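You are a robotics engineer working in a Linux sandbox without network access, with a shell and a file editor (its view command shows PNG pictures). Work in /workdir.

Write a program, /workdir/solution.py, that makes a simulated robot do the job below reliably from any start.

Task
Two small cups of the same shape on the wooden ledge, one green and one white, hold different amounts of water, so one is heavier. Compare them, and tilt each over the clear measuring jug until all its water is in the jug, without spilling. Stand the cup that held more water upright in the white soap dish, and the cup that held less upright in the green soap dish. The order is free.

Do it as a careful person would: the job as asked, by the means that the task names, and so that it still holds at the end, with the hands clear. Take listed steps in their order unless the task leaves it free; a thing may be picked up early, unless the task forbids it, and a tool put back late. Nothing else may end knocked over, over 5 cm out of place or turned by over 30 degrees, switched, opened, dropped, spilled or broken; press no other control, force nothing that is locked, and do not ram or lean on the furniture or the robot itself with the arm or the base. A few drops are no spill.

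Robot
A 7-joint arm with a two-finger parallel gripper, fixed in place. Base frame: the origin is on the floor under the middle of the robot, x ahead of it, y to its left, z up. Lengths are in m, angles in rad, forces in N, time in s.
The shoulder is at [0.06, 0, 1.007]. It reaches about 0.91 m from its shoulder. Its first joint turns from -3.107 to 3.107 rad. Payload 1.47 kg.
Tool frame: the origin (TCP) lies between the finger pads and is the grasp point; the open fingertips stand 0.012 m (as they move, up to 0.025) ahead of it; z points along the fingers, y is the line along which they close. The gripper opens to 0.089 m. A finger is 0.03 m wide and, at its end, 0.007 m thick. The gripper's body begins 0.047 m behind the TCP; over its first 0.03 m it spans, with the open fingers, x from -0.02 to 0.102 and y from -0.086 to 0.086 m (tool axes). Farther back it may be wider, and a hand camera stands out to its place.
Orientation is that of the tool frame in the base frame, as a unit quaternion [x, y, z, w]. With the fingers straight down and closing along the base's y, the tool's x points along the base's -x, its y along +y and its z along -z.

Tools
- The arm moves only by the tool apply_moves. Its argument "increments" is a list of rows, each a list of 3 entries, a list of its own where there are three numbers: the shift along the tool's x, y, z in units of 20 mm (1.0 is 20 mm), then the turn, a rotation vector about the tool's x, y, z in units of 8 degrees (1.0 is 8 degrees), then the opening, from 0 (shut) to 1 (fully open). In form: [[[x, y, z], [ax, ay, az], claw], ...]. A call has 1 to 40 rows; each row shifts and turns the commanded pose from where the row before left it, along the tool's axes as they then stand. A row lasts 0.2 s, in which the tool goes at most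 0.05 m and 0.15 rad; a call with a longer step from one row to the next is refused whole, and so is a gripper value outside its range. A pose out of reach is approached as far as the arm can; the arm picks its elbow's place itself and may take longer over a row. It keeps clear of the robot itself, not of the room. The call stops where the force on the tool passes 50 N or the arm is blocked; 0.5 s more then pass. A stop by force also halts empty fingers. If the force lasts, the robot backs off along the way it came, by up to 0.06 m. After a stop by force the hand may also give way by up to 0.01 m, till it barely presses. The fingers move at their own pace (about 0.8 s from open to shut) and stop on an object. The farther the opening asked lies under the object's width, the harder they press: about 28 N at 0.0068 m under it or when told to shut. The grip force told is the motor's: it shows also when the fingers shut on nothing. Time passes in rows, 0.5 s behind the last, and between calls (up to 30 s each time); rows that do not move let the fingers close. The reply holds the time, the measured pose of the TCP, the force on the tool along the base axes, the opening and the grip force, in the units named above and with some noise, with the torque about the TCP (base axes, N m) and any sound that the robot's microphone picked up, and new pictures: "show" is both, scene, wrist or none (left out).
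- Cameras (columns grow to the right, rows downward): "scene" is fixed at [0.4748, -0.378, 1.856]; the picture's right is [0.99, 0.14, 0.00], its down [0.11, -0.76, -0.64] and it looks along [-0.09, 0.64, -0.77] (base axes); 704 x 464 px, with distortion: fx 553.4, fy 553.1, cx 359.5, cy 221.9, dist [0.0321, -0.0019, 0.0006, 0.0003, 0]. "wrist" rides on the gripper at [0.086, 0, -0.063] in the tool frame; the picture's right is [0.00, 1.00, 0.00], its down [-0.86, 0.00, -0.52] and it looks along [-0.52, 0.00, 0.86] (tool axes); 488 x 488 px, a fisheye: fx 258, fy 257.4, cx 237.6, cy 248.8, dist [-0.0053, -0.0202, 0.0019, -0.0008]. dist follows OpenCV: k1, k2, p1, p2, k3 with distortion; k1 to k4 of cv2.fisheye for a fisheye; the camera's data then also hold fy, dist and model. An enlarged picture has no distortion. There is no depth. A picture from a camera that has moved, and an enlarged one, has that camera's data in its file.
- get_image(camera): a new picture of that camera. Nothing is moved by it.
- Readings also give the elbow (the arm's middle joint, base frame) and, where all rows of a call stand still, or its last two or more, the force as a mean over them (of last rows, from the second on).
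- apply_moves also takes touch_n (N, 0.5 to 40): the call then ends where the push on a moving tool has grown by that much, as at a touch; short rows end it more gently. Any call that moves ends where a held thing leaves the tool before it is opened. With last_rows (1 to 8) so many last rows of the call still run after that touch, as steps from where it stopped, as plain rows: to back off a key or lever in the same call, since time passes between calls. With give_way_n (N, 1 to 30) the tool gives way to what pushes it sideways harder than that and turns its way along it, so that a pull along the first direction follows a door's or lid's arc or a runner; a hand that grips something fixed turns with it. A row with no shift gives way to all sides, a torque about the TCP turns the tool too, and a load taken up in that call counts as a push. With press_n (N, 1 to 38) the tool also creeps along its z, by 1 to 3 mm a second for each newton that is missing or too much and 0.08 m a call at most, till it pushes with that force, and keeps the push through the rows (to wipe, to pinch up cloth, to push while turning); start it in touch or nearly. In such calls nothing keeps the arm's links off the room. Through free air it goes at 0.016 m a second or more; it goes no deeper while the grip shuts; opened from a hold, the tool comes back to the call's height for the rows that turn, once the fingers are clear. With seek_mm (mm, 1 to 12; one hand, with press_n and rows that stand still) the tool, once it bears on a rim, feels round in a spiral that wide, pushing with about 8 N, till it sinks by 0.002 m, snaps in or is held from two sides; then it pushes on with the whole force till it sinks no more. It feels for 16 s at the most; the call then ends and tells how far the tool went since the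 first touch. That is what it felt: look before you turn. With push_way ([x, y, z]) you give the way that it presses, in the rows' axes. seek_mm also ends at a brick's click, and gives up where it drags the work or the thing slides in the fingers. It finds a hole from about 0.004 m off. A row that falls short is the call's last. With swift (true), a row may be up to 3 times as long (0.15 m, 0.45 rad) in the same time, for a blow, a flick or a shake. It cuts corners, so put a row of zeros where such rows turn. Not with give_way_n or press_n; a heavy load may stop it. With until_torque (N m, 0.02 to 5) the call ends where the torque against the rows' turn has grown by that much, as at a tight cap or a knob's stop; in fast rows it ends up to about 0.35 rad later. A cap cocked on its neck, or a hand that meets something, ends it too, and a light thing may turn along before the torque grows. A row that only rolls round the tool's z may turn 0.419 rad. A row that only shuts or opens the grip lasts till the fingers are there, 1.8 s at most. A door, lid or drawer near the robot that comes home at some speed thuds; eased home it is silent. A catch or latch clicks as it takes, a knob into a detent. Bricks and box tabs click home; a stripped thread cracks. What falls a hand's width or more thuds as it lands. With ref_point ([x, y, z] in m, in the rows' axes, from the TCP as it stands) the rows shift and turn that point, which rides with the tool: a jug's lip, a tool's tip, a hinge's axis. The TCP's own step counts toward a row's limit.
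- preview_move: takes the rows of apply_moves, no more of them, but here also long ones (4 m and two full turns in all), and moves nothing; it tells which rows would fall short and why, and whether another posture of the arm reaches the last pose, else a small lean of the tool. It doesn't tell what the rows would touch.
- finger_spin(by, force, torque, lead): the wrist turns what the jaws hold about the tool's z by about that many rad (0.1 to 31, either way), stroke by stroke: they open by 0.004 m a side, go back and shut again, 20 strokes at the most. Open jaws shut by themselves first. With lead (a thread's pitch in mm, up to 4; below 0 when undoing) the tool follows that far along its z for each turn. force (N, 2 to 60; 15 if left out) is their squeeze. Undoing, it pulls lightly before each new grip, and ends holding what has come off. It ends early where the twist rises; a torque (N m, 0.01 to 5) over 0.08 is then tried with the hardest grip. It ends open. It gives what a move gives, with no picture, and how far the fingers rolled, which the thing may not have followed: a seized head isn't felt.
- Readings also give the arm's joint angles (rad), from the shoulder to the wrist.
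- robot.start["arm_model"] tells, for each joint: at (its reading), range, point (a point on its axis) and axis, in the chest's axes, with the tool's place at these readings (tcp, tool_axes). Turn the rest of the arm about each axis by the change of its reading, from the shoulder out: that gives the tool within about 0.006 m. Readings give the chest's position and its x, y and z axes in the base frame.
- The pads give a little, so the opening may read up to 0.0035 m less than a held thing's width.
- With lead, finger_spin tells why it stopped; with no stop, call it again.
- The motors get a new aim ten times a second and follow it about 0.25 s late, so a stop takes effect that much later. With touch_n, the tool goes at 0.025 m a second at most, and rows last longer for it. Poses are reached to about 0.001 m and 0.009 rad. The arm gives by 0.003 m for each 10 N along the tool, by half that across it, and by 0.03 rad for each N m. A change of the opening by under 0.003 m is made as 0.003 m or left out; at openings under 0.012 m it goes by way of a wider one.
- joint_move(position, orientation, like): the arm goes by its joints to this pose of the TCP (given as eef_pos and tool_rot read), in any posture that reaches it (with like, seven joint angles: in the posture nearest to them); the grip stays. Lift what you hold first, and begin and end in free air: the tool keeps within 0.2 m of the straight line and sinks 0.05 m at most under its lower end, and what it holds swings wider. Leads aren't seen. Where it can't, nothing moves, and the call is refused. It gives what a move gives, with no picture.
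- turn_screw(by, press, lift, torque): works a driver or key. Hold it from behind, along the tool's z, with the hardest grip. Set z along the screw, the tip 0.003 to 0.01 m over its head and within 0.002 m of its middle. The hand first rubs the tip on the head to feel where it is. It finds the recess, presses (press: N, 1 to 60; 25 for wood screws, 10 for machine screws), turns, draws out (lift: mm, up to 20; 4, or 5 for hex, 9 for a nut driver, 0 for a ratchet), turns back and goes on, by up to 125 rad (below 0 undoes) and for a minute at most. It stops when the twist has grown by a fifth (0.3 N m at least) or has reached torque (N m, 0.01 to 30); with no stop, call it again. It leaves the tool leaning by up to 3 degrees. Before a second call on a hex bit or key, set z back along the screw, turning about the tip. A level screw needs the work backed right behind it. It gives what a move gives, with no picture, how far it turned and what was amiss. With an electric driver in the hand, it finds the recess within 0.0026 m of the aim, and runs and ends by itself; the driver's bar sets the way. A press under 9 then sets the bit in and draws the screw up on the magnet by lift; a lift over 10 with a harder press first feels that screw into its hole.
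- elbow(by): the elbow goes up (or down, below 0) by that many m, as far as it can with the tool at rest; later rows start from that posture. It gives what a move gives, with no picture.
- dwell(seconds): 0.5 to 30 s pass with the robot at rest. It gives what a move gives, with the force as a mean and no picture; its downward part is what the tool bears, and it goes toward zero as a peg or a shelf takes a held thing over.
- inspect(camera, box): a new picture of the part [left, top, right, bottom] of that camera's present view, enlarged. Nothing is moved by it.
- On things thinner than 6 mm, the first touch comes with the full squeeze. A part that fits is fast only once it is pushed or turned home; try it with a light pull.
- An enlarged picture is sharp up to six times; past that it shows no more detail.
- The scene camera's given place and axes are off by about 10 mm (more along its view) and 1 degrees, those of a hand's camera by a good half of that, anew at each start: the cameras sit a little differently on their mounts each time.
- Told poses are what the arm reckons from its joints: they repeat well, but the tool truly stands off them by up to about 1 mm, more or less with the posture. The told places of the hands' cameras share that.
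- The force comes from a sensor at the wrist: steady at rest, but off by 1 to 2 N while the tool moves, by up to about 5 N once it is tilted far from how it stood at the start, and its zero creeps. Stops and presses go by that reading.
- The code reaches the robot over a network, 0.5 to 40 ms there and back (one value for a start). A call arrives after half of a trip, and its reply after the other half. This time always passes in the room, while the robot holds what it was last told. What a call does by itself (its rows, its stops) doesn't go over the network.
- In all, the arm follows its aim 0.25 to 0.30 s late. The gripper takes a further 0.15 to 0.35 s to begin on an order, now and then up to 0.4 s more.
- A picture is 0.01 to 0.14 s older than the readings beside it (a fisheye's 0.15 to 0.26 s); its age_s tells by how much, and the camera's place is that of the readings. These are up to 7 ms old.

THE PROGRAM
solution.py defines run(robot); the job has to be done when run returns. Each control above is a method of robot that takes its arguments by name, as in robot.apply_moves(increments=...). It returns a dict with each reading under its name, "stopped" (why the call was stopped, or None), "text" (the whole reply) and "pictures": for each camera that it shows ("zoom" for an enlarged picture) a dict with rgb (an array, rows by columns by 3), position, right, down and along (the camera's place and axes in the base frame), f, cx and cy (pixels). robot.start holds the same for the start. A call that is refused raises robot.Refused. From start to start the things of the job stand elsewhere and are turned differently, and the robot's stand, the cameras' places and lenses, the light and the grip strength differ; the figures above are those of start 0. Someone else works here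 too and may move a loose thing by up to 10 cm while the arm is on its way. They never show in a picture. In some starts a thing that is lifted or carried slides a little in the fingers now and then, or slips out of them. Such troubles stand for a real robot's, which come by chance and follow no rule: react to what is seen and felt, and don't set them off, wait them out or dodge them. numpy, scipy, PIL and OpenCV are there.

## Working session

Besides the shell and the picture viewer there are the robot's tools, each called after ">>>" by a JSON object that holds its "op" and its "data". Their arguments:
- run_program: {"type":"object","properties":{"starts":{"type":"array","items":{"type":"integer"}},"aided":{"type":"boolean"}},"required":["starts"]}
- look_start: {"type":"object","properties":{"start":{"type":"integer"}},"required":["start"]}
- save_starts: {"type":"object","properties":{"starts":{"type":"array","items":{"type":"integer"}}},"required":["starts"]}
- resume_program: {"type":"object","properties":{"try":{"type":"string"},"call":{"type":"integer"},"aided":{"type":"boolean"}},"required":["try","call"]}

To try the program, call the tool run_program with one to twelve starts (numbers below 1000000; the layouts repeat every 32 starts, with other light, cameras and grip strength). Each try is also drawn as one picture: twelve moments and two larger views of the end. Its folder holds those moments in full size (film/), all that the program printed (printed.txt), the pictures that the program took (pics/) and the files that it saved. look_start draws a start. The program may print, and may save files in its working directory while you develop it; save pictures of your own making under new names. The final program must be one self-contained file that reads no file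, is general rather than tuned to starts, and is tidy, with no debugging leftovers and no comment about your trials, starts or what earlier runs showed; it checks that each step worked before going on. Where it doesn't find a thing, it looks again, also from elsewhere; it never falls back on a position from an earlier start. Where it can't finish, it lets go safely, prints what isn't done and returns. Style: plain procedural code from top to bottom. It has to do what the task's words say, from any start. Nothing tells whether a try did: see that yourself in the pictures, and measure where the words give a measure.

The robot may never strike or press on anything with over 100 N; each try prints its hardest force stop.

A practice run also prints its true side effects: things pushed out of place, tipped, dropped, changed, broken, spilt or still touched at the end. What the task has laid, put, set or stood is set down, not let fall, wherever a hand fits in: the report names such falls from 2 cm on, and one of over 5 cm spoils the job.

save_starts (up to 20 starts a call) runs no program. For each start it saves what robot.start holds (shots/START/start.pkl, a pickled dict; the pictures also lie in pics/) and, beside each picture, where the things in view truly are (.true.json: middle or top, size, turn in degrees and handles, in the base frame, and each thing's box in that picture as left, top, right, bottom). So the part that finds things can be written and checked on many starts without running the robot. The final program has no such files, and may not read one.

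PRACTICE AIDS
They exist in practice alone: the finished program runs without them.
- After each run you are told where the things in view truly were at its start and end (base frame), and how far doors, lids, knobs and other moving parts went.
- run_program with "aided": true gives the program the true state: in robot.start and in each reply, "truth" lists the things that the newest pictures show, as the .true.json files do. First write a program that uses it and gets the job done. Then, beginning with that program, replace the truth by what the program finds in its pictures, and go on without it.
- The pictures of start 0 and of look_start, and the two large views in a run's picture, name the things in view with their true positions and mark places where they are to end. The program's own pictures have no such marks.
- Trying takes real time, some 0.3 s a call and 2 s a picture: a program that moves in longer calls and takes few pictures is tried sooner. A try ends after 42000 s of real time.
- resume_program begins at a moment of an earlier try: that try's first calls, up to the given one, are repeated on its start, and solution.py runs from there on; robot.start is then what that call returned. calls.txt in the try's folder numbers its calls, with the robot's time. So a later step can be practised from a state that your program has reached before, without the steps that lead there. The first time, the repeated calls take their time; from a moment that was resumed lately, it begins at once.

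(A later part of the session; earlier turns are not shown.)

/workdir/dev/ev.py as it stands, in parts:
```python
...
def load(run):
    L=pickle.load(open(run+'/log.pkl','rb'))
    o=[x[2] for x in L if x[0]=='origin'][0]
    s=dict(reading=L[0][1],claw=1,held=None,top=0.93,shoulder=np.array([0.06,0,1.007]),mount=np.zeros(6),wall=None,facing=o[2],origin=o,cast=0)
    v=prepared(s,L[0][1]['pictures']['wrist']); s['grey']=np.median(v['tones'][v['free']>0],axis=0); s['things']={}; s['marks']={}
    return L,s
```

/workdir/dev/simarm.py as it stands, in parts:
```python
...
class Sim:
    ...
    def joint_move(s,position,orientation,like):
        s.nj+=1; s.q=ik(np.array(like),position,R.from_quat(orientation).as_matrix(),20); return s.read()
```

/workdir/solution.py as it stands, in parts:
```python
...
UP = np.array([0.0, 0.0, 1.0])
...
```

```bash
cd /workdir && cat src/c_see.py src/d_find.py
```

```text
# ---------------------------------------------------------------- pictures

def camera_pose(view, mount):
    """The camera's place and axes, corrected by how it sits on its mount (shift, turn)."""
    axes = np.column_stack([view["right"], view["down"], view["along"]])
    return view["position"] + axes @ mount[:3], axes @ turned(mount[3:])


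def project(s, view, points):
    place, axes = camera_pose(view, s["mount"])
    seen = (points - place) @ axes
    if view.get("model") == "fisheye":
        off = np.hypot(seen[..., 0], seen[..., 1]) + 1e-9
        angle = np.minimum(np.arctan2(off, seen[..., 2]), 1.45)
        scale = angle * np.polyval([*view["dist"][::-1], 1], angle ** 2) / off
    else:
        scale = 1 / np.maximum(seen[..., 2], 1e-3)
    return seen[..., :2] * scale[..., None] * [view["f"], view.get("fy", view["f"])] + [view["cx"], view["cy"]]


def sample(image, pixels):
    """An image's values at an array of pixel positions; zero outside it."""
    flat = pixels.reshape(-1, pixels.shape[-2], 2).astype(np.float32)
    return cv2.remap(image, flat, None, cv2.INTER_LINEAR).reshape(pixels.shape[:-1] + image.shape[2:])


def edge_fields(tones, free):
    """Two fields of edge directions, as vectors whose length levels off at 1.

    Field 1 points where the redness grows, which shows clear things against the wood.
    Field 2 has twice the angle of any edge, so that it does not matter which side is the lighter.
    """
    gx, gy = (cv2.Scharr(tones, -1, dx, 1 - dx) / 32 for dx in (1, 0))
    single = np.dstack([gx[..., 1], gy[..., 1]])
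    single /= np.linalg.norm(single, axis=2, keepdims=True) + 0.02
    size = np.sqrt(np.sum(gx * gx + gy * gy, axis=2, keepdims=True))
    double = np.dstack([np.sum(gx * gx - gy * gy, axis=2), np.sum(2 * gx * gy, axis=2)])
    double /= size * (size + 0.04) + 1e-9
    return {1: single * free[..., None], 2: double * free[..., None]}


def free_part(s, view):
    """The part of a wrist picture that is neither outside the lens's circle nor hidden by the hand."""
    rows, columns = np.indices(view["rgb"].shape[:2])
    free = (np.hypot(columns - view["cx"], rows - view["cy"]) < 1.03 * view["f"]).astype(np.float32)
    place, axes = tool_pose(s)
    balls = [ball for ball in hand_balls(s["reading"]["opening"]) if ball[0] < 0.05 and ball[2] > -0.08]
    if s["held"] is not None:
        balls.append((s["held"][0], 0, s["held"][1], CUP_R))
    for *middle, radius in balls:
        middle = place + axes @ middle
        size = view["f"] * np.arcsin(radius / np.linalg.norm(middle - camera_pose(view, s["mount"])[0]))
        cv2.circle(free, np.round(project(s, view, middle)).astype(int).tolist(), int(size) + 4, 0, -1)
    return free


def prepared(s, picture):
    """A picture with its tones (lightness, redness, greenness), its free part and its edges."""
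    rgb = cv2.GaussianBlur(picture["rgb"].astype(np.float32), (0, 0), 0.8 * np.sqrt(picture["f"] / 258))
    red, green, blue = np.moveaxis(np.log(rgb + 10), 2, 0)
    tones = np.dstack([(red + green + blue) / 3, 2 * (red - blue), 2 * (2 * green - red - blue)])
    free = free_part(s, picture) if picture.get("model") == "fisheye" else np.ones_like(red)
    return dict(picture, tones=tones, free=free, edges=edge_fields(tones, free))


def look(s):
    """A wrist picture, taken once the arm has come to rest."""
    s["reading"] = s["robot"].apply_moves(increments=[[[0, 0, 0], [0, 0, 0], s["claw"]]], show="wrist")
    return prepared(s, s["reading"]["pictures"]["wrist"])


def level_grid(middle, reach, step):
    """A square of points in a level plane, laid out as it is seen from above."""
    offsets = np.arange(-reach, reach, step)
    x, y = np.meshgrid(offsets, offsets, indexing="ij")
    return middle + np.dstack([x, y, 0 * x])


# ---------------------------------------------------------------- outlines

def ring(radius, height, count=48):
    """A level ring as short strokes, each a pair of points."""
    angles = (np.arange(count)[:, None] + [-0.05, 0.05]) * 2 * np.pi / count
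    radii = radius(angles) if callable(radius) else radius
    return np.dstack([radii * np.cos(angles), radii * np.sin(angles), height + 0 * angles])


def jug_rim(angles):
    return JUG_R + (JUG_SPOUT - JUG_R) * np.exp(-(wrapped(angles - np.pi) / (20 * DEG)) ** 2)


def dish_rim(angles):
    return ((2 * np.cos(angles) / DISH_L) ** 8 + (2 * np.sin(angles) / DISH_W) ** 8) ** -0.125


def outline(name):
    """The edges by which a thing is known, in its own frame; the jug's handle lies along x."""
    if name in CUPS:
        return ring(CUP_R, CUP_H - 0.001)
    if name in DISHES:
        return ring(dish_rim, DISH_H - 0.001, 72)
    sides = [[(x, side * 0.011, JUG_H - 0.013), (x - side * 0.001, side * 0.011, JUG_H - 0.013)]
             for x in np.linspace(JUG_R + 0.005, JUG_HANDLE - 0.012, 10) for side in (-1, 1)]
    return np.vstack([ring(jug_rim, JUG_H, 72), sides])


def placed(strokes, poses, top):
    """An outline at each of some poses (x, y, yaw) on the ledge."""
    axes = turned(poses[:, 2:] * UP)
    feet = np.column_stack([poses[:, :2], np.full(len(poses), top)])
    return np.einsum("pij,nkj->pnki", axes, strokes) + feet[:, None, None]


def across(ends, field):
    """What an edge field should hold at strokes with these ends in the picture."""
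    way = ends[..., 1, :] - ends[..., 0, :]
    angle = field * np.arctan2(way[..., 0], -way[..., 1])
    return np.stack([np.cos(angle), np.sin(angle)], axis=-1)


def agreement(s, view, strokes, field=2):
    """How well a picture's edges run along outlines (up to 1), and the share of each that is in view."""
    ends = project(s, view, strokes)
    pixels = ends.mean(axis=-2)
    shown = sample(view["free"], pixels).mean(axis=-1)
    fit = np.sum(sample(view["edges"][field], pixels) * across(ends, field), axis=-1).mean(axis=-1)
    return fit / np.maximum(shown, 0.05), shown


def climb(rate, start, steps):
    """The best rated parameters near a start, found on ever finer grids."""
    offsets = combinations(*[np.arange(-2, 3) * step if step else [0.0] for step in steps])
    for scale in (1, 0.4, 0.15):
        tried = start + scale * offsets
        start = tried[np.argmax(rate(tried))]
    return start


def rough_matches(s, view, name, middle, reach):
    """The poses at which a thing's outline best fits the picture, as seen from straight above."""
    strokes, field, step = outline(name), 1 if name == JUG else 2, 0.002
    half = int(np.abs(strokes[..., :2]).max() * 1.2 / step) + 2
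    grid = level_grid(np.array([*middle[:2], s["top"]]), reach + half * step, step)
    pixels = project(s, view, grid + strokes[0, 0, 2] * UP)
    tones = cv2.GaussianBlur(sample(view["tones"], pixels), (0, 0), 0.7)
    edges = edge_fields(tones, cv2.erode(sample(view["free"], pixels), None))[field]
    yaws = np.arange(0, 1 if name in CUPS else 180 if name in DISHES else 360, 4) * DEG
    fits = []
    for yaw in yaws:
        ends = (strokes @ turned(yaw * UP).T)[..., [1, 0]] / step + half
        columns, rows = np.round(ends[:, 0]).astype(int).T
        template = np.zeros((2 * half + 1, 2 * half + 1, 2), np.float32)
        template[rows, columns] = across(ends, field)
        fits.append(cv2.matchTemplate(edges, template, cv2.TM_CCORR) / len(strokes))
    grid, best, best_yaw = grid[half:-half, half:-half], np.max(fits, axis=0), yaws[np.argmax(fits, axis=0)]
    if s["wall"] is not None:
        best[np.abs(s["wall"] - LEDGE_DEPTH / 2 - grid @ heading(s["facing"])) > LEDGE_DEPTH / 2] = 0
    peaks = np.argwhere((best == ndimage.maximum_filter(best, 15)) & (best > 0.12))
    peaks = sorted(map(tuple, peaks), key=lambda peak: -best[peak])[:5]
    return [np.array([*grid[peak][:2], best_yaw[peak]]) for peak in peaks]


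def fitted(s, view, name, pose, top):
    """A rough pose made exact, with its agreement (zero for the wrong colour) and the share in view."""
    strokes, field = outline(name), 1 if name == JUG else 2
    pose = climb(lambda poses: agreement(s, view, placed(strokes, poses, top), field)[0],
                 pose, (0.0012, 0.0012, 0 if name in CUPS else 4 * DEG))
    fit, shown = agreement(s, view, placed(strokes, pose[None], top), field)
    inside = project(s, view, placed(strokes * [0.93, 0.93, 1], pose[None], top)[:, :, 0])
    free = sample(view["free"], inside)[0]
    greenness = sample(view["tones"], inside)[0, :, 2] @ free / max(free.sum(), 1) - s["grey"][2]
    return pose, fit[0] * (name == JUG or (greenness > 0.15) == name.startswith("green")), shown[0]


# ---------------------------------------------------------------- the first survey

def sightings(s, view, name, middle, reach):
    """The poses near a point at which a picture shows a thing, each with its agreement, the best first."""
    tried = [fitted(s, view, name, pose, s["top"]) for pose in rough_matches(s, view, name, middle, reach)]
    return sorted([(pose, fit) for pose, fit, shown in tried if fit > 0.55 and shown > 0.55], key=lambda t: -t[1])


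def mark(s, view, base, offsets):
    """A record of where a picture shows some points of a thing, given as offsets from its foot."""
    return view, offsets, project(s, view, base + offsets)


def gather(s, views, view):
    """Add a picture to the others, and take each cup and dish to stand where most of them show it."""
    views.append(view)
    for name in CUPS + DISHES:
        view[name] = [(pose, fit, mark(s, view, [*pose[:2], s["top"]], outline(name)[:1, 0] * UP))
                      for pose, fit in sightings(s, view, name, view["position"], 0.6)]
        groups = [[min(other[name], key=lambda seen: apart(seen[0], pose)) for other in views
                   if any(apart(seen[0], pose) < 0.04 for seen in other[name])]
                  for one in views for pose, _, _ in one[name]]
        group = max(groups, key=lambda group: sum(fit for _, fit, _ in group), default=[])
        if len(group) > 1:
            s["things"][name], s["marks"][name] = group[-1][0], [record for _, _, record in group]


def calibrate(s):
    """Work out the camera's seat, the ledge's height and the things' places that suit all marks best."""
    names = list(s["marks"])
    usual = np.concatenate([np.zeros(6), [LEDGE_H], *[s["things"][name][:2] for name in names]])
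    spread = np.array([0.005, 0.005, 0.01] + [0.6 * DEG] * 3 + [0.004] * (1 + 2 * len(names)))

    def misses(values):
        scaled = usual + spread * values
        s["mount"], s["top"] = scaled[:6], scaled[6]
        out = [values[:7]]
        for name, place in zip(names, scaled[7:].reshape(-1, 2)):
            s["things"][name] = np.array([*place, s["things"][name][2]])
            out += [np.ravel(project(s, view, foot(s, name) + offsets) - pixels) / view["f"] / 0.002
                    for view, offsets, pixels in s["marks"][name]]
        return np.concatenate(out)

    rough = optimize.least_squares(misses, np.zeros(len(usual)), loss="soft_l1").x
    misses(optimize.least_squares(misses, rough, loss="cauchy", f_scale=2).x)


def find_wall(s, view, facings):
    """The direction and distance of the wall, from those long edges that have the things between them."""
    middle, depths, widths = row_middle(s), np.arange(-0.25, 0.2, 0.001), np.arange(-0.3, 0.3, 0.005)
    free, tried = cv2.erode(view["free"], None, iterations=3, borderValue=0), []
    for facing in facings:
        grid = middle + depths[:, None, None] * heading(facing) + widths[:, None] * heading(facing + 90 * DEG)
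        pixels = project(s, view, grid)
        slopes = ndimage.gaussian_filter1d(sample(view["tones"], pixels) @ [-1, 1, 0], 2, axis=0, order=1)
        steps = np.median(slopes * sample(free, pixels), axis=1)
        row = [(foot(s, name) - middle) @ heading(facing) for name in s["things"]]
        behind = (depths > max(row)) & (depths < min(row) + LEDGE_DEPTH)
        back_edge = depths[behind][np.argmax(steps[behind])] if behind.any() else 0.0
        tried.append((behind.any(), steps.max(), facing, middle @ heading(facing) + back_edge + LEDGE_SLIT))
    return max(tried)[2:]


def find_tall(s, views):
    """Thin cylinders over the spots of the ledge above which no picture shows anything but pale stuff."""
    ahead, left = heading(s["facing"]), leftwards(s)
    depths = s["wall"] - np.arange(0.005, LEDGE_DEPTH, 0.005)
    widths = row_middle(s) @ left + np.arange(-0.5, 0.5, 0.005)
    grid = depths[:, None, None] * ahead + widths[:, None] * left + s["top"] * UP
    columns = grid + np.arange(0, 0.2, 0.003)[:, None, None, None] * UP
    redness = np.max([sample((view["tones"][..., 1] - s["grey"][1]) * view["free"], project(s, view, columns))
                      for view in views], axis=(0, 1))
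    pale = ndimage.binary_opening(redness < 0.6 * np.median(redness), iterations=3)
    pale &= apart(grid, foot(s, JUG)) > JUG_HANDLE
    return [(x, y, 0.028, SURVEY_H, 0) for x, y, _ in grid[pale & ~ndimage.binary_erosion(pale)]]


def survey(s):
    """Turn the camera up and find the things, the wall and whatever else stands tall on the ledge."""
    views, first = [], prepared(s, s["reading"]["pictures"]["wrist"])
    tones = first["tones"][first["free"] > 0]
    s["grey"] = np.median(tones[tones[:, 0] > np.percentile(tones[:, 0], 80)], axis=0)
    gather(s, views, first)

    start = tool_pose(s)
    for share in (1, 0.5, 0, -0.5, -1):
        here, yaw = tool_pose(s), bearing(s, row_middle(s)) if s["things"] else share * bearing(s, start[0])
        there = np.array([*s["shoulder"][:2], start[0][2]]) + 0.35 * heading(yaw), tool_axes(yaw, 65 * DEG)
        halfway = (here[0] + there[0]) / 2, here[1] @ turned(-s["reading"]["joint angles"][6] / 2 * UP)
        follow(s, straight(here, halfway, 0.02, False) + straight(halfway, there, 0.02, False))
        gather(s, views, look(s))
        if s["things"] and abs(bearing(s, row_middle(s)) - yaw) < 25 * DEG:
            break
    else:
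        return False
    s["facing"], s["wall"] = find_wall(s, views[-1], bearing(s, row_middle(s)) + np.arange(-80, 80, 1.5) * DEG)

    for aside in (0, 0.05, -0.05):
        for side in (0, 1, -1, 0):
            place = row_middle(s) + (aside + 0.15 * side) * leftwards(s)
            place = off_wall(s, place + SURVEY_H * UP, LEDGE_DEPTH - 0.01)
            travel(s, place, tool_axes(s["facing"] + 40 * side * DEG, (50 if side else 75) * DEG))
            gather(s, views, look(s))
            calibrate(s)
            if not side:
                s["facing"], s["wall"] = find_wall(s, views[-1], s["facing"] + np.arange(-15, 15, 0.25) * DEG)
        jugs = sightings(s, views[-1], JUG, views[-1]["position"], 0.15)
        if jugs and len(s["things"]) == len(CUPS + DISHES):
            s["things"][JUG] = jugs[0][0]
            s["middle"], s["tall"] = row_middle(s), find_tall(s, views)
            if find(s, JUG):
                return True
    return False


# ---------------------------------------------------------------- finding things again

def still_there(s, view, name):
    """Whether a picture shows a thing, or the part of it that can be in view, where it was last found."""
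    tried = [fitted(s, view, name, s["things"][name], s["top"] + height)
             for height in ((-0.003, 0, 0.003) if name in CUPS else (0,))]
    return any(fit > (0.68 if name in DISHES else 0.55) and shown > 0.04 for _, fit, shown in tried)


def jug_gone(s, view):
    """Whether a picture that has the jug's noted place in view, from the side, lacks its silhouette there."""
    points = foot(s, JUG) + np.vstack([ring(JUG_R, JUG_H), ring(JUG_R - JUG_TAPER * JUG_H, 0.002)])[:, 0]
    corners = cv2.convexHull(project(s, view, points).astype(np.float32), clockwise=True, returnPoints=False)
    hull = points[corners.ravel()]
    sides = [np.linspace(one, other, int(np.linalg.norm(other - one) / 0.008) + 2)
             for one, other in zip(hull, np.roll(hull, -1, axis=0))]
    strokes = np.vstack([np.stack([side[:-1], side[1:]], axis=1) for side in sides])
    shifts = combinations([-0.003, 0, 0.003], [-0.003, 0, 0.003], [0])[:, None, None]
    fits, shown = np.mean([agreement(s, view, strokes + shifts, field) for field in (1, 2)], axis=0)
    return fits.max() < 0.3 and shown.min() > 0.15


def lookout(s, name, point):
    """A pose high over the ledge from which a thing at a point is seen past the fingers and what they hold."""
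    left = leftwards(s)
    if s["held"] is None:
        yaw, pitch, back = s["facing"], 65 * DEG, 0.07
    else:
        way, back = (tool_pose(s)[1][:, 0], 0.14) if name == JUG else (foot(s, name) - s["middle"], 0.19)
        yaw, pitch = s["facing"] + np.copysign(65 * DEG, way @ left), s["held"][2]
    place = point - back * heading(yaw) + SURVEY_H * UP
    aside = (place - s["middle"]) @ left
    place, axes = off_wall(s, place + (np.clip(aside, -0.2, 0.2) - aside) * left, 0.12), tool_axes(yaw, pitch)
    stretch = wrist_bend(s, place, axes) - s["shoulder"]
    return place - stretch * max(1 - 0.92 * WRIST_REACH / np.linalg.norm(stretch), 0), axes


def find(s, name):
    """Look for a thing from above, from further places if need be; a new place counts once it is seen twice."""
    rise(s)
    noted = foot(s, name)
    for aside in (0, -0.09, 0.09, -0.18, 0.18):
        point = noted + aside * leftwards(s)
        for _ in range(3):
            travel(s, *lookout(s, name, point))
            seen = sightings(s, look(s), name, noted, 0.2 if name in CUPS else 0.125)
            if not seen:
                break
            pose = seen[0][0]
            if apart(pose, point) < MOVED:
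                s["things"][name] = pose
                if apart(pose, noted) > MOVED:
                    s["marks"].pop(name, None)
                return True
            point = np.array([*pose[:2], s["top"]])
    print(f"The {name} was not found.")
    return False


# ---------------------------------------------------------------- looking into a cup

def close_up(s, view, rim):
    """An enlarged picture of what lies round a cup's rim."""
    pixels = project(s, view, rim + ring(1.5 * CUP_R, 0)[:, 0]).clip(0, np.array(view["free"].shape[::-1]) - 1)
    box = np.concatenate([pixels.min(axis=0), pixels.max(axis=0)]).astype(int).tolist()
    return prepared(s, s["robot"].inspect(camera="wrist", box=box)["pictures"]["zoom"])


def inner_radius(depth):
    return CUP_FLOOR_R + (CUP_MOUTH_R - CUP_FLOOR_R) * depth / CUP_DEPTH


def fit_cup(s, view, rim, held=False, water=0.0):
    """The middle of a cup's rim, its axes (a held cup may tilt about the fingers' line) and how well it fits."""
    axes = turned(tool_angles(s, tool_pose(s)[1])[0] * UP)
    lip = np.vstack([ring(CUP_R, -0.001, 32), ring((CUP_R + CUP_MOUTH_R) / 2, 0, 32), ring(CUP_MOUTH_R, -0.001, 32)])
    whole = np.vstack([lip, ring(CUP_FLOOR_R, -CUP_DEPTH)])

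    def rate(tried, strokes=whole):
        tilts = axes @ turned(tried[:, 3:] * [0, 1, 0])
        lines = np.einsum("pij,nkj->pnki", tilts, strokes, optimize=True)
        if water and strokes is whole:
            surfaces = ring(inner_radius(water), 0) + (water - CUP_DEPTH) * tilts[:, None, None, :, 2]
            lines = np.hstack([lines, surfaces])
        return agreement(s, view, lines + (rim + tried[:, :3] @ axes.T)[:, None, None])[0]

    ahead, aside, down, lean = (0.012, 0.0036, 0.045, 24 * DEG) if held else (0.009, 0.0048, 0.015, 0.0)
    tried = combinations(np.arange(-ahead, ahead, 0.0006), np.arange(-aside, aside, 0.0006),
                         np.arange(-down, 0.01, 0.0015), [0.0])
    tried = tried[np.argmax(rate(tried, lip))] + combinations(
        np.linspace(-0.003, 0.003, 13), [-0.0006, 0, 0.0006], np.linspace(-0.0045, 0.0045, 7),
        np.arange(-lean, lean + 0.01, 1.5 * DEG))
    best = climb(rate, tried[np.argmax(rate(tried))], (0.0002, 0.0002, 0.0005, min(lean, 0.5 * DEG)))
    fit = max(rate(best[None], strokes)[0] for strokes in (lip, whole))
    return rim + axes @ best[:3], axes @ turned([0, best[3], 0]), fit


def water_depth(s, view, rim, axes):
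    """The height over a cup's floor of the clearest line round its inner wall; None if there is none."""
    depths = np.arange(-0.003, CUP_DEPTH - 0.005, 0.0005)
    wall = rim + np.array([ring(inner_radius(depth), depth - CUP_DEPTH, 128)[:, 0] for depth in depths]) @ axes.T
    slopes = ndimage.gaussian_filter(sample(view["tones"], project(s, view, wall)), (2, 3, 0), order=(1, 0, 0),
                                     mode=("nearest", "wrap", "nearest"))
    lines = np.median(np.linalg.norm(slopes, axis=2), axis=1)
    return depths[np.argmax(lines)] if lines.max() > 2.5 * np.median(lines) else None
```

```bash
cd /workdir && cat src/e_job.py; cat dev/wrap.py dev/res.py dev/edit.py dev/inject.py dev/swap.py
```

```text
# ---------------------------------------------------------------- the steps of the job

def slide_jug(s, shift):
    """Pinch the jug's rim, clear of spout and handle, and slide the jug on the ledge; tell whether it went."""
    if not find(s, JUG):
        return False
    before = foot(s, JUG)
    if any(apart(before + shift, foot(s, name)) < min(JUG_R + CUP_R, apart(before, foot(s, name)))
           for name in CUPS + DISHES):
        return False
    grips = [(side, s["facing"] + side * angle * DEG) for side in (-1, 1) for angle in (90, 105, 120, 135)]
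    side, outwards = min(grips, key=lambda grip: abs(np.cos(grip[1] - s["things"][JUG][2])))
    yaw = outwards - side * 90 * DEG
    place = before + (JUG_R - 0.003) * heading(outwards) + (JUG_H + 0.002) * UP
    high = off_wall(s, place + (CARRY_H - JUG_H) * UP, WALL_ROOM), tool_axes(yaw, 52 * DEG)
    axes = turned(np.cross(UP, heading(outwards)) * JUG_TAPER) @ high[1]
    s["claw"] = AJAR
    if travel(s, *high) and not jug_gone(s, look(s)) and go(s, place, axes, 0.005, touch_n=4):
        set_claw(s, 0.0)
        go(s, place + shift, axes, 0.004, touch_n=8)
        set_claw(s, AJAR)
        go(s, tool_pose(s)[0] + 0.04 * UP, axes, 0.005)
    go(s, off_wall(s, np.array([*tool_pose(s)[0][:2], high[0][2]]), WALL_ROOM), high[1], 0.01)
    s["claw"] = OPEN
    find(s, JUG)
    s["slid"] += foot(s, JUG) - before
    return apart(foot(s, JUG), before) > MOVED


def make_room(s, cup):
    """Slide the jug along the wall, a little at a time, while it leaves the hand no room at a dish or the cup."""
    for name in DISHES + (cup,):
        for _ in range(3):
            offset = (foot(s, JUG) - foot(s, name)) @ leftwards(s)
            tight = freest_yaw(s, foot(s, name) + HIGH_GRIP * UP, PITCH, OPEN, cup)[1] < SPARE
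            if not (tight and abs(offset) < 0.18 and slide_jug(s, np.copysign(0.035, offset) * leftwards(s))):
                break


def look_into(s, cup, view):
    """Measure the exact place of the cup under the hand and the depth of its water."""
    rim = foot(s, cup) + CUP_H * UP
    view = close_up(s, view, rim)
    rim, upright, fit = fit_cup(s, view, rim)
    if fit < 0.35:
        return False
    s["things"][cup][:2] = rim[:2]
    before, depth = s["water"].get(cup), water_depth(s, view, rim, upright)
    if None not in (before, depth) and depth < before - 0.002:
        print(f"The {cup} holds less water than before: some seems to be spilt.")
    s["water"][cup] = depth
    if cup not in s["poured"]:
        s["marks"].setdefault(cup, []).append(mark(s, view, rim - CUP_H * UP, ring(CUP_R, CUP_H, 4)[:, 0]))
        calibrate(s)
    return True


def hover_over(s, cup):
    """Bring the open hand just over a cup, watching that it and the jug stay in place, and look into it."""
    confirmed = False
    for _ in range(5):
        rise(s)
        s["wall"] = max(s["wall"], foot(s, cup) @ heading(s["facing"]) + CUP_R)
        make_room(s, cup)
        s["claw"], base, jug = OPEN, foot(s, cup), foot(s, JUG)
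        s["grip"], yaw, room = freest_grip(s, cup)
        axes = tool_axes(yaw, PITCH)
        if (room > 0 and travel(s, off_wall(s, base + CARRY_H * UP, WALL_ROOM), axes)
                and (confirmed or not jug_gone(s, look(s))) and go(s, base + HOVER_H * UP, axes, 0.005, touch_n=5)):
            view = look(s)
            if (confirmed or not jug_gone(s, view)) and still_there(s, view, cup) and look_into(s, cup, view):
                return True
        if not (find(s, cup) and find(s, JUG)):
            return False
        confirmed = apart(jug, foot(s, JUG)) < MOVED and apart(base, foot(s, cup)) < MOVED
    return False


def compare(s):
    """Look into both cups; give them in the order less water, more water, or None if that stays unclear."""
    for _ in range(3):
        if not all(hover_over(s, cup) for cup in CUPS):
            return None
        depths = [s["water"][cup] for cup in CUPS]
        if None not in depths and abs(depths[0] - depths[1]) > 0.001:
            print(", ".join(f"{cup}: {1000 * s['water'][cup]:.0f} mm of water" for cup in CUPS))
            return sorted(CUPS, key=s["water"].get)
    return None


def holding(s, cup):
    """Whether the cup is still between the fingers; if not, it is to be looked for under the hand."""
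    if s["held"] is not None and s["reading"]["opening"] < SHUT * SPAN + 0.004:
        s["held"], s["laden"] = None, False
        s["things"][cup][:2] = tool_pose(s)[0][:2]
        print(f"The {cup} is no longer in the fingers.")
    return s["held"] is not None


def check_grip(s, cup):
    """Measure how the held cup sits in the fingers; give the wrist picture and the depth of the water."""
    view, (place, axes) = look(s), tool_pose(s)
    rim = place + axes @ [s["held"][0], 0, s["held"][1]]
    near = close_up(s, view, rim)
    rim, cup_axes, fit = fit_cup(s, near, rim, True, s["water"][cup])
    if fit < 0.3:
        return view, None
    (x, _, z), up = axes.T @ (rim - place), axes.T @ cup_axes[:, 2]
    s["held"] = np.array([x, z, np.arctan2(-up[2], up[0])])
    return view, water_depth(s, near, rim, cup_axes)


def hangs_low(s):
    """Whether the held cup has slid so far down that its rim lies under the TCP."""
    x, z, pitch = s["held"]
    return x * np.cos(pitch) - z * np.sin(pitch) < -0.004


def pick_up(s, cup):
    """Take a cup by its sides and lift it, over the jug's height if it holds water; tell whether it sits well."""
    if np.linalg.norm(foot(s, cup) + HOVER_H * UP - tool_pose(s)[0]) > 0.008 and not hover_over(s, cup):
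        return False
    base, axes = foot(s, cup), tool_pose(s)[1]
    place = base + s["grip"] * UP
    if not (go(s, base + HOVER_H * UP, axes) and go(s, place, axes, 0.005, touch_n=4)
            and still_there(s, look(s), cup)):
        return False
    s["marks"].pop(cup, None)
    set_claw(s, SHUT)
    if abs(s["reading"]["opening"] - 2 * CUP_R) > 0.008:
        set_claw(s, OPEN)
        return False
    x, _, z = axes.T @ UP * (CUP_H - s["grip"])
    s["held"], s["laden"] = np.array([x, z, PITCH]), cup not in s["poured"]
    if go(s, off_wall(s, place + 0.008 * UP, CUP_R + 0.014), axes, 0.004):
        go(s, off_wall(s, base + CARRY_H * UP if s["laden"] else place + LIFT * UP, WALL_ROOM), axes, 0.01)
    if holding(s, cup):
        check_grip(s, cup)
    return holding(s, cup) and not hangs_low(s)


def pour(s, cup):
    """Tilt the held cup over the jug, in one brisk turn about its lip, till it is seen to be empty."""
    tilts, confirmed = np.linspace(0, 108, 19) * DEG, False
    for _ in range(4):
        rise(s)
        plan, room = freest_pour(s, cup)
        arrived = room > 0 and travel(s, *pouring_poses(s, plan, tilts)[0])
        if not holding(s, cup):
            return False
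        if not arrived:
            continue
        view, _ = check_grip(s, cup)
        if hangs_low(s):
            return False
        if not (confirmed or still_there(s, view, JUG)):
            before = foot(s, JUG)
            if not (find(s, JUG) and holding(s, cup)):
                return False
            confirmed = apart(before, foot(s, JUG)) < MOVED
            continue
        poses = pouring_poses(s, plan, tilts)
        tipped = go(s, *poses[0]) and follow(s, poses + [poses[-1]] * 12)
        reached = np.argmax([np.sum(axes * tool_pose(s)[1]) for _, axes in poses])
        follow(s, poses[reached::-1])
        if tipped:
            s["water"][cup], s["laden"] = 0.0, False
        if not holding(s, cup):
            return False
        depth = check_grip(s, cup)[1]
        if tipped and (depth is None or depth < 0.003):
            s["poured"].add(cup)
            return True
    return False


def set_down(s, cup, spot):
    """Lower the held cup onto a spot just under it, and let go if it is felt to stand there."""
    place, axes = holding_pose(s, spot + CUP_H * UP, tool_angles(s, tool_pose(s)[1])[0])
    if go(s, place + 0.028 * UP, axes, 0.005, touch_n=5):
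        go(s, place - 0.012 * UP, axes, 0.003, touch_n=3)
    if not (holding(s, cup) and s["reading"]["stopped"] and tool_pose(s)[0][2] < place[2] + 0.008):
        return False
    set_claw(s, LOOSE)
    s["held"], s["laden"] = None, False
    s["things"][cup][:2] = spot[:2]
    rise(s)
    return True


def carry_over(s, cup, spot):
    """Bring the held cup, upright, a little way over a spot: straight there if it can, else over the things."""
    yaw, room = freest_yaw(s, spot + s["grip"] * UP, s["held"][2], LOOSE, cup)
    place, axes = holding_pose(s, spot + (CUP_H + LIFT) * UP, yaw)
    if room <= 0:
        return False
    if level_way(s, cup, place, axes):
        return glide(s, place, axes)
    rise(s)
    high = off_wall(s, np.array([*place[:2], s["top"] + CARRY_H]), WALL_ROOM)
    return travel(s, high, axes) and go(s, place, axes, 0.005, touch_n=5)


def put_in(s, cup, dish):
    """Stand the held cup in the middle of a dish."""
    confirmed = False
    for _ in range(3):
        spot = foot(s, dish) + DISH_FLOOR * UP
        if holding(s, cup) and carry_over(s, cup, spot) and holding(s, cup):
            view, _ = check_grip(s, cup)
            if (confirmed or still_there(s, view, dish)) and set_down(s, cup, spot):
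                return True
        if not (holding(s, cup) and find(s, dish)):
            return False
        find(s, JUG)
        confirmed = apart(spot, foot(s, dish)) < MOVED
    return False


def put_aside(s, cup):
    """If a cup is still held, stand it on a free spot of the ledge."""
    for spot in free_spots(s, cup)[:12]:
        if holding(s, cup) and carry_over(s, cup, spot) and holding(s, cup):
            check_grip(s, cup)
            set_down(s, cup, spot)
    rise(s)


def stands_in(s, cup, dish):
    """Whether a cup that has just been found stands within the floor of a dish."""
    if not (still_there(s, look(s), dish) or find(s, dish)):
        return False
    offset = turned(-s["things"][dish][2] * UP) @ (foot(s, cup) - foot(s, dish))
    return abs(offset[0]) < DISH_L / 2 - CUP_R and abs(offset[1]) < DISH_W / 2 - CUP_R + 0.003


def serve(s, cup, dish):
    """Empty a cup into the jug, then take it by its top and stand it in a dish; what fails is begun anew."""
    for _ in range(10):
        if s["held"] is not None:
            return False
        if pick_up(s, cup):
            if cup in s["poured"]:
                put_in(s, cup, dish)
            else:
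                pour(s, cup)
        put_aside(s, cup)
        if holding(s, cup):
            print(f"There is no safe place to let go of the {cup}.")
            return False
        if not find(s, cup):
            return False
        if cup in s["poured"] and stands_in(s, cup, dish):
            return True
    return False


def run(robot):
    start = robot.start
    s = dict(
        robot=robot,
        reading=start,      # the robot's latest reply
        claw=OPEN,          # the opening that is asked for
        shoulder=np.add(start["chest position"], start["arm_model"]["point"][0]),
        mount=np.zeros(6),  # how the wrist camera sits off its told place (shift, turn)
        marks={},           # where pictures showed each thing that has not moved since
        grey=None,          # the tones of something colourless
        top=LEDGE_H,        # the height of the ledge
        facing=0.0,         # the direction in which the wall lies
        wall=None,          # the wall's distance in that direction
        middle=None,        # the middle of the row of things
        things={},          # x, y and yaw of each thing of the job
        tall=[],            # cylinders round other tall things
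        slid=np.zeros(3),   # how far the hand has slid the jug
        grip=HIGH_GRIP,     # the grip that is chosen for the cup under the hand or in it
        held=None,          # the held cup's rim (x, z in the tool) and the pitch that has it upright
        laden=False,        # whether water is being carried
        water={},           # the depth of water in each cup
        poured=set())       # the cups that are emptied
    if not survey(s):
        print("Nothing is done: the cups, the dishes and the jug were not all found.")
        return
    order = compare(s)
    if order is None:
        rise(s)
        print("Nothing is done: the water in the cups could not be compared.")
        return
    goals = dict(zip(order, ("green dish", "white dish")))
    for cup in CUPS[::-1]:
        serve(s, cup, goals[cup])
    if s["held"] is None and np.linalg.norm(s["slid"]) > 0.043:
        slide_jug(s, s["slid"] * [1, 1, 0] * (0.02 / np.linalg.norm(s["slid"]) - 1))
    if np.linalg.norm(s["slid"]) > 0.05:
        print("Not done: the jug was slid aside and is not back in its place.")
    for cup in CUPS:
        if cup not in s["poured"]:
            print(f"Not done: the {cup} is neither emptied into the jug nor in the {goals[cup]}.")
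        elif find(s, cup) and (stands_in(s, cup, goals[cup]) or serve(s, cup, goals[cup])):
            print(f"The {cup} is emptied into the jug and stands in the {goals[cup]}.")
        else:
            print(f"Not done: the {cup} is emptied, but does not stand in the {goals[cup]}.")


# ======== development only
import pickle, sys, traceback, time as _time
_LOG=[]; _OUT=open('out.txt','w',buffering=1); _D=[0]
np.set_printoptions(precision=3,suppress=True,linewidth=200)
def _p(*a): print('  '*_D[0],*a,file=_OUT)
def _short(v):
    if isinstance(v,dict): return '{}'
    if isinstance(v,(tuple,list)): return '('+','.join(_short(x) for x in v[:6])+')'
    if isinstance(v,np.ndarray): return '' if v.ndim>1 else str(v)
    if isinstance(v,float): return '%.4g'%v
    return str(v)
def _trace(name,enter=True):
    f=globals()[name]
    def g(s,*a,**k):
        if enter: _p('>',name,_short(a),'t',s['reading']['time'])
        _D[0]+=1
        try: r=f(s,*a,**k)
        finally: _D[0]-=1
        extra=''
        if name=='check_grip' and s['held'] is not None:
            extra='held %s %.1f'%((s['held'][:2]*1000).round(1),s['held'][2]/DEG)
            for t in s['reading'].get('truth',[]):
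                if t['name']=='candle cup' and np.linalg.norm(t['centre']-tool_pose(s)[0])<0.06: extra+=' TRUE tilt %s pitch %.1f %s'%(t['tilt'],tool_angles(s,tool_pose(s)[1])[1]/DEG,(tool_pose(s)[1].T@(t['centre']-tool_pose(s)[0])*1000).round(1))
        if name in('survey','hover_over'): extra='mount %s top %.4f wall %.3f facing %.1f'%((s['mount']*1000).round(1),s['top'],s['wall'],s['facing']/DEG)
        if name=='find': extra=_short(a)+_short(s['things'][a[0]])
        if name=='set_claw': extra=str([s['reading'][k] for k in('opening','grip_force','contact_force')])
        if name=='still_there': extra=_short(max([fitted(s,*a,s['things'][a[1]],s['top']+h) for h in ((-.003,0,.003) if a[1] in CUPS else (0,))],key=lambda t:t[1]))
        if name=='freest_yaw': extra='yaw %.0f room %.4f'%((r[0]-s['facing'])/DEG,r[1])
        if name=='freest_pour': extra='way %.0f room %.4f'%((r[0][0]-s['facing'])/DEG,r[1])
        _p('<',name,'' if enter else _short(a),_short(r),extra); return r
    globals()[name]=g
for _n in 'survey slide_jug hover_over pick_up pour set_down put_in stands_in serve'.split(): _trace(_n)
for _n in 'find jug_gone set_claw check_grip still_there fit_cup water_depth freest_yaw freest_pour level_way'.split(): _trace(_n,False)
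_follow=follow
def follow(s,path,**o):
    ok=_follow(s,path,**o); r=s['reading']
    if not ok: _p('SHORT',r['time'],((tool_pose(s)[0]-path[-1][0])*1000).round(1),(r['stopped'] or '')[:90],r['opening'],r['contact_force'],'' if r['stopped'] else r['joint angles'])
    if 'sound' in r['text']: _p('SOUND',[l for l in r['text'].splitlines() if 'sound' in l])
    return ok
def _posture(name):
    f=globals()[name]
    def g(s,*a):
        r=s['reading']; f(s,*a)
        if s['reading'] is not r: _p(name.upper(),r['joint angles'],'->',s['reading']['joint angles'],s['reading']['stopped'],'laden'*s['laden'])
    globals()[name]=g
_posture('unwind'); _posture('raise_elbow')
_prepared=prepared
def prepared(s,picture):
    st={k:(dict((a,np.copy(b)) for a,b in v.items()) if k=='things' else dict(v) if k=='water' else v) for k,v in s.items() if k not in('robot','marks','reading')}
    st['reading']={k:v for k,v in s['reading'].items() if k!='pictures'}
    _LOG.append(([f.name for f in traceback.extract_stack()[-7:-1] if f.name!='g'],st,picture)); return _prepared(s,picture)
_run=run
def run(robot):
    try: _run(robot)
    except Exception: traceback.print_exc(file=_OUT); print('CRASH',traceback.format_exc()[-600:])
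    pickle.dump(_LOG,open('log.pkl','wb')); _p('cpu',_time.process_time())

def run(robot):
    L=pickle.load(open('/workdir/runs/%s/log.pkl'%TRY,'rb'))
    s=[st for _,st,_ in L if st['reading']['time']<=robot.start['time']+0.3][-1]
    nxt=[st for _,st,_ in L if st['reading']['time']>robot.start['time']+0.3][0]
    s=dict(nxt,robot=robot,reading=robot.start,marks={},poured=set())
    del L
    cup=min(CUPS,key=lambda c:apart(foot(s,c),tool_pose(s)[0]))
    try: test(s,cup)
    except Exception: traceback.print_exc()
    print(''.join(l[:150]+'\n' for l in open('out.txt').read().splitlines() if any(k in l for k in('SHORT','check_grip','set_claw','< pick','< pour'))))
def test(s,cup):
    pick_up(s,cup) and pour(s,cup)
def sub(f,a,b):
    t=open(f).read(); assert t.count(a)==1,(f,a,t.count(a)); open(f,'w').write(t.replace(a,b))
def block(f,a,b,new):
    t=open(f).read(); i=t.index(a); j=t.index(b,i+1) if b else len(t); open(f,'w').write(t[:i]+new+t[j:])
A,B,C,D,E,W,I='src/a_head.py','src/b_move.py','src/c_see.py','src/d_find.py','src/e_job.py','dev/wrap.py','dev/inject.py'

# ---- development: falsify the noted places, as if things had been moved
_rng=np.random.default_rng(0); _done={}
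def _falsify(s,name,clear):
    key=(name,tuple(clear))
    if key in _done: return
    _done[key]=1
    for _ in range(500):
        d=_rng.uniform(0.01,0.1)*heading(_rng.uniform(0,6.283)); p=foot(s,name)+d
        r={JUG:0.065}.get(name,0.055 if name in DISHES else 0.035)
        depth=s['wall']-p@heading(s['facing'])
        if not r+0.005<depth<0.2-r*0.8: continue
        ok=all(apart(p,np.array(t))>r+0.04 for t in s['tall'])
        for n in clear: ok&=apart(p,foot(s,n))>r+{JUG:0.08}.get(n,0.055 if n in DISHES else 0.035)
        if ok:
            s['things'][name]=s['things'][name]+d; _p('INJECT',name,d); return
_pour=pour
def pour(s,cup):
    _falsify(s,JUG,[n for n in s['things'] if n not in(cup,JUG)]); return _pour(s,cup)
_put_in=put_in
def put_in(s,cup,dish):
    _falsify(s,dish,[n for n in s['things'] if n not in(cup,dish)]); return _put_in(s,cup,dish)
_hover=hover_over
def hover_over(s,cup):
    if cup not in _done:
        _done[cup]=1; _falsify(s,cup,[n for n in s['things'] if n!=cup])
    return _hover(s,cup)
_run2=run
def run(robot):
    global _rng; _rng=np.random.default_rng(int(robot.start['pictures']['wrist']['rgb'].sum())); _run2(robot)

_compare=compare
def compare(s):
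    r=_compare(s); return r and r[::-1]
```

```bash
cd /workdir && cp -r src src_v35 && grep -n 'held"\]' src/*.py | grep -v 'is None\|is not None' ; grep -n "UNWIND\|^>\|^  >" runs/035_start143/out.txt | cut -c1-190 | head -60
```

```text
src/a_head.py:119:    x, z, pitch = s["held"]
src/c_see.py:49:        balls.append((s["held"][0], 0, s["held"][1], CUP_R))
src/d_find.py:145:        yaw, pitch = s["facing"] + np.copysign(65 * DEG, way @ left), s["held"][2]
src/e_job.py:94:        s["held"], s["laden"] = None, False
src/e_job.py:103:    rim = place + axes @ [s["held"][0], 0, s["held"][1]]
src/e_job.py:109:    s["held"] = np.array([x, z, np.arctan2(-up[2], up[0])])
src/e_job.py:115:    x, z, pitch = s["held"]
src/e_job.py:134:    s["held"], s["laden"] = np.array([x, z, PITCH]), cup not in s["poured"]
src/e_job.py:185:    s["held"], s["laden"] = None, False
src/e_job.py:193:    yaw, room = freest_yaw(s, spot + s["grip"] * UP, s["held"][2], LOOSE, cup)
58:     UNWIND [-1.36, -0.037, 2.347, 1.749, -0.557, 0.82, 0.918] -> [-1.326, 0.007, 2.121, 0.602, -0.007, 1.751, 0.0] None 
69:       UNWIND [-1.173, -0.112, 1.981, 1.203, 0.084, 1.461, 0.056] -> [-1.124, -0.002, 1.908, 0.595, 0.0, 1.759, -0.005] None 
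75:         UNWIND [-1.276, -0.049, 2.281, 1.744, -0.639, 0.855, 1.056] -> [-1.557, 0.017, 2.381, 0.618, -0.031, 1.745, 0.007] None 
77:         UNWIND [-1.426, -0.07, 2.286, 1.197, 0.017, 1.466, 0.084] -> [-1.438, -0.014, 2.189, 0.585, 0.037, 1.763, -0.005] None 
82:         UNWIND [-1.18, -0.124, 2.101, 1.201, 0.037, 1.445, 0.162] -> [-1.119, 0.01, 1.943, 0.606, -0.037, 1.752, 0.012] None 
90:       UNWIND [-1.677, 0.194, 2.419, 1.396, -0.101, 1.454, -0.075] -> [-1.714, -0.033, 2.424, 0.552, 0.072, 1.778, -0.016] None 
119:     UNWIND [-1.388, 0.253, 2.55, 2.079, -0.143, 0.492, -0.009] -> [-1.674, -0.035, 2.391, 0.55, 0.066, 1.784, -0.016] None 
132:       UNWIND [-1.374, 0.176, 2.581, 1.398, -0.264, 1.489, 0.375] -> [-1.424, -0.005, 2.197, 0.588, 0.016, 1.761, -0.002] None 
170:     UNWIND [-2.114, -0.216, 2.335, 1.585, 0.733, 0.867, -0.918] -> [-1.887, -0.002, 2.676, 0.595, -0.003, 1.756, 0.005] None 
182:       UNWIND [-2.096, -0.162, 2.251, 1.204, 0.374, 1.464, -0.571] -> [-1.777, -0.03, 2.51, 0.555, 0.052, 1.78, -0.017] None 
212:     UNWIND [-2.3, -0.391, 2.313, 1.447, 0.799, 0.78, -0.757] -> [-1.852, -0.009, 2.628, 0.585, 0.012, 1.763, -0.003] None 
220:   UNWIND [-2.126, -0.223, 2.136, 1.185, 0.475, 1.496, -0.688] -> [-1.684, 0.01, 2.489, 0.611, -0.014, 1.754, 0.005] None 
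227:   UNWIND [-2.313, -0.171, 2.403, 1.197, 0.382, 1.468, -0.639] -> [-1.934, 0.0, 2.721, 0.597, 0.0, 1.761, 0.002] None 
```

```bash
cd /workdir && cat dev/simarm.py | head -80; ls runs | tail -12; sed -n 60,90p runs/035_start143/calls.txt | cut -c1-150
```

```text
import pickle,numpy as np,cv2
from scipy.spatial.transform import Rotation as R
M=pickle.load(open('/workdir/shots/0/start.pkl','rb'))['arm_model']
AX=np.array(M['axis']); AX/=np.linalg.norm(AX,axis=1,keepdims=True); PT=np.array(M['point'])+[0,0,1.007]; AT=np.array(M['at']); LIM=np.array(M['range'])
TCP=np.array(M['tcp'])+[0,0,1.007]; A0=R.from_matrix(np.array(M['tool_axes']).T).as_matrix()
rod=lambda v:cv2.Rodrigues(np.asarray(v,float))[0]
def fk(q):
    Rm,t=np.eye(3),np.zeros(3); ax=[];pt=[]
    for i in range(7):
        ax.append(Rm@AX[i]); pt.append(Rm@PT[i]+t)
        r=rod(AX[i]*(q[i]-AT[i])); t=t+Rm@(PT[i]-r@PT[i]); Rm=Rm@r
    p=Rm@TCP+t; ax=np.array(ax); pt=np.array(pt)
    return p,Rm@A0,np.vstack([np.cross(ax,p-pt).T,ax.T]),pt,ax
def ik(q,p,A,n=3):
    for _ in range(n):
        p0,A_,J,_,_=fk(q); e=np.r_[p-p0,rod(A@A_.T).ravel()]
        dq=J.T@np.linalg.solve(J@J.T+1e-5*np.eye(6),e)
        bad=((q+dq)<LIM[:,0])|((q+dq)>LIM[:,1])
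        if bad.any(): J=J*~bad; dq=J.T@np.linalg.solve(J@J.T+1e-5*np.eye(6),e)
        q=np.clip(q+dq*min(1,0.4/max(abs(dq).max(),1e-9)),*LIM.T)
        if abs(dq).max()<0.01: break
    return q
class Sim:
    Refused=ValueError
    def __init__(s,q): s.q=np.array(q,float); s.tr=[]; s.ne=0; s.nj=0
    def read(s):
        p,A,J,pt,_=fk(s.q); return {'eef_pos':p,'tool_rot':R.from_matrix(A).as_quat(),'joint angles':s.q.copy(),'elbow':pt[3],'stopped':None,'wrist':pt[4]}
    def apply_moves(s,increments,**k):
        p,A=fk(s.q)[:2]
        for sh,tu,_ in increments:
            p=p+A@np.array(sh)*0.02; A=A@rod(np.array(tu)*np.radians(8)); s.q=ik(s.q,p,A); s.tr.append(s.q)
        return s.read()
    def elbow(s,by):
        p,A=fk(s.q)[:2]; s.ne+=1
        for _ in range(30):
            _,_,J,pt,ax=fk(s.q); n=np.linalg.svd(J)[2][-1]
            g=(np.cross(ax[:3],pt[3]-pt[:3]).T@n[:3])[2]
            if abs(g)<0.019: break
            s.q=ik(np.clip(s.q+0.06*n*np.sign(g),*LIM.T),p,A); s.tr.append(s.q)
        return s.read()
    def joint_move(s,position,orientation,like):
        s.nj+=1; s.q=ik(np.array(like),position,R.from_quat(orientation).as_matrix(),20); return s.read()
034_start168
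034_start47
035_start13
035_start143
035_start160
035_start161
035_start163
035_start165
035_start169
035_start171
035_start172
035_start6
60 138.8 s elbow
61 141.0 s apply_moves
62 143.1 s apply_moves
63 150.1 s apply_moves
64 150.8 s apply_moves
65 150.9 s inspect
66 153.4 s apply_moves
67 156.7 s apply_moves
68 158.0 s apply_moves
69 160.2 s apply_moves
70 163.5 s apply_moves
71 166.4 s apply_moves
72 167.3 s elbow
73 170.4 s apply_moves
74 174.3 s joint_move
75 177.8 s apply_moves
76 179.3 s apply_moves
77 180.1 s apply_moves
78 184.1 s apply_moves
79 187.0 s joint_move
80 189.9 s apply_moves
81 190.9 s elbow
82 193.9 s apply_moves
83 194.6 s apply_moves
84 200.6 s apply_moves
85 201.3 s apply_moves
86 204.7 s apply_moves
87 207.7 s apply_moves
88 208.8 s elbow
89 212.1 s apply_moves
90 215.7 s joint_move
```

```bash
cd /workdir && (cat src/*.py dev/wrap.py dev/res.py; cat <<'EOF'
def test(s,cup):
    r=s['robot']
    print(s['reading']['joint angles'],s['facing'],s['reading']['eef_pos'])
    for dz,like in ((0,[float(s["facing"]), 0.0, 0.0, 0.6, 0.0, 1.76, 0.0]),(-0.1,[float(s["facing"]), -0.1, 0.0, 0.8, 0.0, 1.6, 0.0]),(0,[float(s["facing"]), -0.1, 0.0, 0.8, 0.0, 1.6, 0.0]),(0.1,[float(s["facing"]), 0.0, 0.0, 0.6, 0.0, 1.76, 0.0])):
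        try:
            s['reading']=r.joint_move(position=(np.array(s["reading"]["eef_pos"])+dz*UP).tolist(), orientation=s["reading"]["tool_rot"], like=like)
            print(s['reading']['text'][:700])
        except r.Refused as e: print('refused',e)
EOF
echo "TRY='035_start143'") > solution.py; python3 -c "
import pickle;M=pickle.load(open('shots/0/start.pkl','rb'))['arm_model'];print(M)"
```

```text
{'at': [0.94754, -0.25028, -0.01536, 1.17251, -0.00628, 2.21919, -2.21238], 'range': [[-3.05433, 3.05433], [-2.02458, 2.05949], [-3.05433, 3.05433], [-0.05236, 3.15905], [-3.05433, 3.05433], [-1.65806, 3.10669], [-3.05433, 3.05433]], 'point': [[0.06, 0.0, 0.0], [0.06, 0.0, 0.0], [0.0176, -0.0589, 0.2839], [0.048, -0.0181, 0.2969], [0.1835, 0.1629, 0.5655], [0.1835, 0.1629, 0.5655], [0.2291, 0.2237, 0.4685]], 'axis': [[0.0, 0.0, 1.0], [-0.812, 0.5837, 0.0], [-0.1446, -0.2011, 0.9688], [-0.8032, 0.5958, 0.0038], [0.4766, 0.6387, 0.6041], [-0.8009, 0.5988, -0.0012], [0.0011, -0.0006, -1.0]], 'slides': [False, False, False, False, False, False, False], 'tcp': [0.2293, 0.2236, 0.3188], 'tool_axes': [[-1.0, 0.0004, -0.0011], [0.0004, 1.0, -0.0006], [0.0011, -0.0006, -1.0]]}
```

>>> {"op": "resume_program", "data": {"try": "035_start143", "call": 73}}

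```text
start 143: the program ran to its end; ended at 179 s after 4 calls; force stops 0; side effects: none; picture: runs/036_start143/film.png
truly, at the start (base frame, m): candle cup middle [0.664, 0.278, 0.956], turned -169.0 degrees; measuring jug middle [0.513, 0.348, 1.002], turned 47.0 degrees; soap dish middle [0.746, 0.17, 0.941], turned 71.0 degrees; candle cup middle [0.465, 0.496, 0.956], turned 92.0 degrees; soap dish middle [0.303, 0.515, 0.941], turned -169.0 degrees
truly, at the end (base frame, m): candle cup middle [0.664, 0.278, 0.956], turned -169.0 degrees; measuring jug middle [0.513, 0.348, 1.002], turned 47.0 degrees; soap dish middle [0.746, 0.17, 0.941], turned 71.0 degrees; candle cup middle [0.447, 0.473, 0.956], turned 54.0 degrees; soap dish middle [0.303, 0.515, 0.941], turned -169.0 degrees
[-1.354, -0.014, 2.101, 0.585, 0.04, 1.763, -0.014] 0.7867711024354869 [0.35, 0.2898, 1.5069]
time: 173.5
eef_pos: [0.3501, 0.2904, 1.5064]
tool_rot: [0.853, 0.355, 0.354, -0.148]
contact_force: [-0.6, 0.6, -0.7]
torque: [-0.04, -0.09, -0.08]
opening: 0.0708
grip_force: 0.1
joint angles: [-1.354, -0.014, 2.1, 0.586, 0.042, 1.761, -0.014]
elbow: [0.098, 0.0399, 1.3001]
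chest position: [-0.0003, -0.0002, 1.0068]
chest axes: [[1.0, 0.0, 0.0], [0.0, 1.0, 0.0], [0.0, 0.0, 1.0]]
time: 176.7
eef_pos: [0.3505, 0.2907, 1.4057]
tool_rot: [0.853, 0.355, 0.353, -0.149]
contact_force: [0.0, 0.3, -0.2]
torque: [-0.03, -0.03, -0.03]
opening: 0.0708
grip_force: 0.0
joint angles: [0.757, -0.45, 0.012, 1.52, 0.024, 1.286, -0.017]
elbow: [0.0009, -0.0548, 1.294]
chest position: [-0.0003, -0.0001, 1.0068]
chest axes: [[1.0, 0.0, -0.0001], [0.0, 1.0, -0.0001], [0.0001, 0.0001, 1.0]]
time: 177.4
eef_pos: [0.3508, 0.2912, 1.4059]
tool_rot: [0.852, 0.356, 0.355, -0.148]
contact_force: [-0.7, -0.2, -0.3]
torque: [0.03, -0.09, -0.03]
opening: 0.0708
grip_force: 0.0
joint angles: [0.754, -0.45, 0.016, 1.52, 0.023, 1.285, -0.017]
elbow: [0.001, -0.0539, 1.2939]
chest position: [-0.0003, -0.0002, 1.0068]
chest axes: [[1.0, 0.0, 0.0], [0.0, 1.0, 0.0], [0.0, 0.0, 1.0]]
time: 179.2
eef_pos: [0.3512, 0.2915, 1.5061]
tool_rot: [0.852, 0.355, 0.355, -0.148]
contact_force: [-0.6, 0.1, -0.3]
torque: [0.0, -0.07, -0.04]
opening: 0.0708
grip_force: 0.1
joint angles: [0.742, 0.002, 0.04, 0.602, 0.005, 1.749, -0.003]
elbow: [0.098, 0.0368, 1.2999]
chest position: [-0.0003, -0.0002, 1.0068]
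chest axes: [[1.0, 0.0, 0.0], [0.0, 1.0, 0.0], [0.0, 0.0, 1.0]]
```

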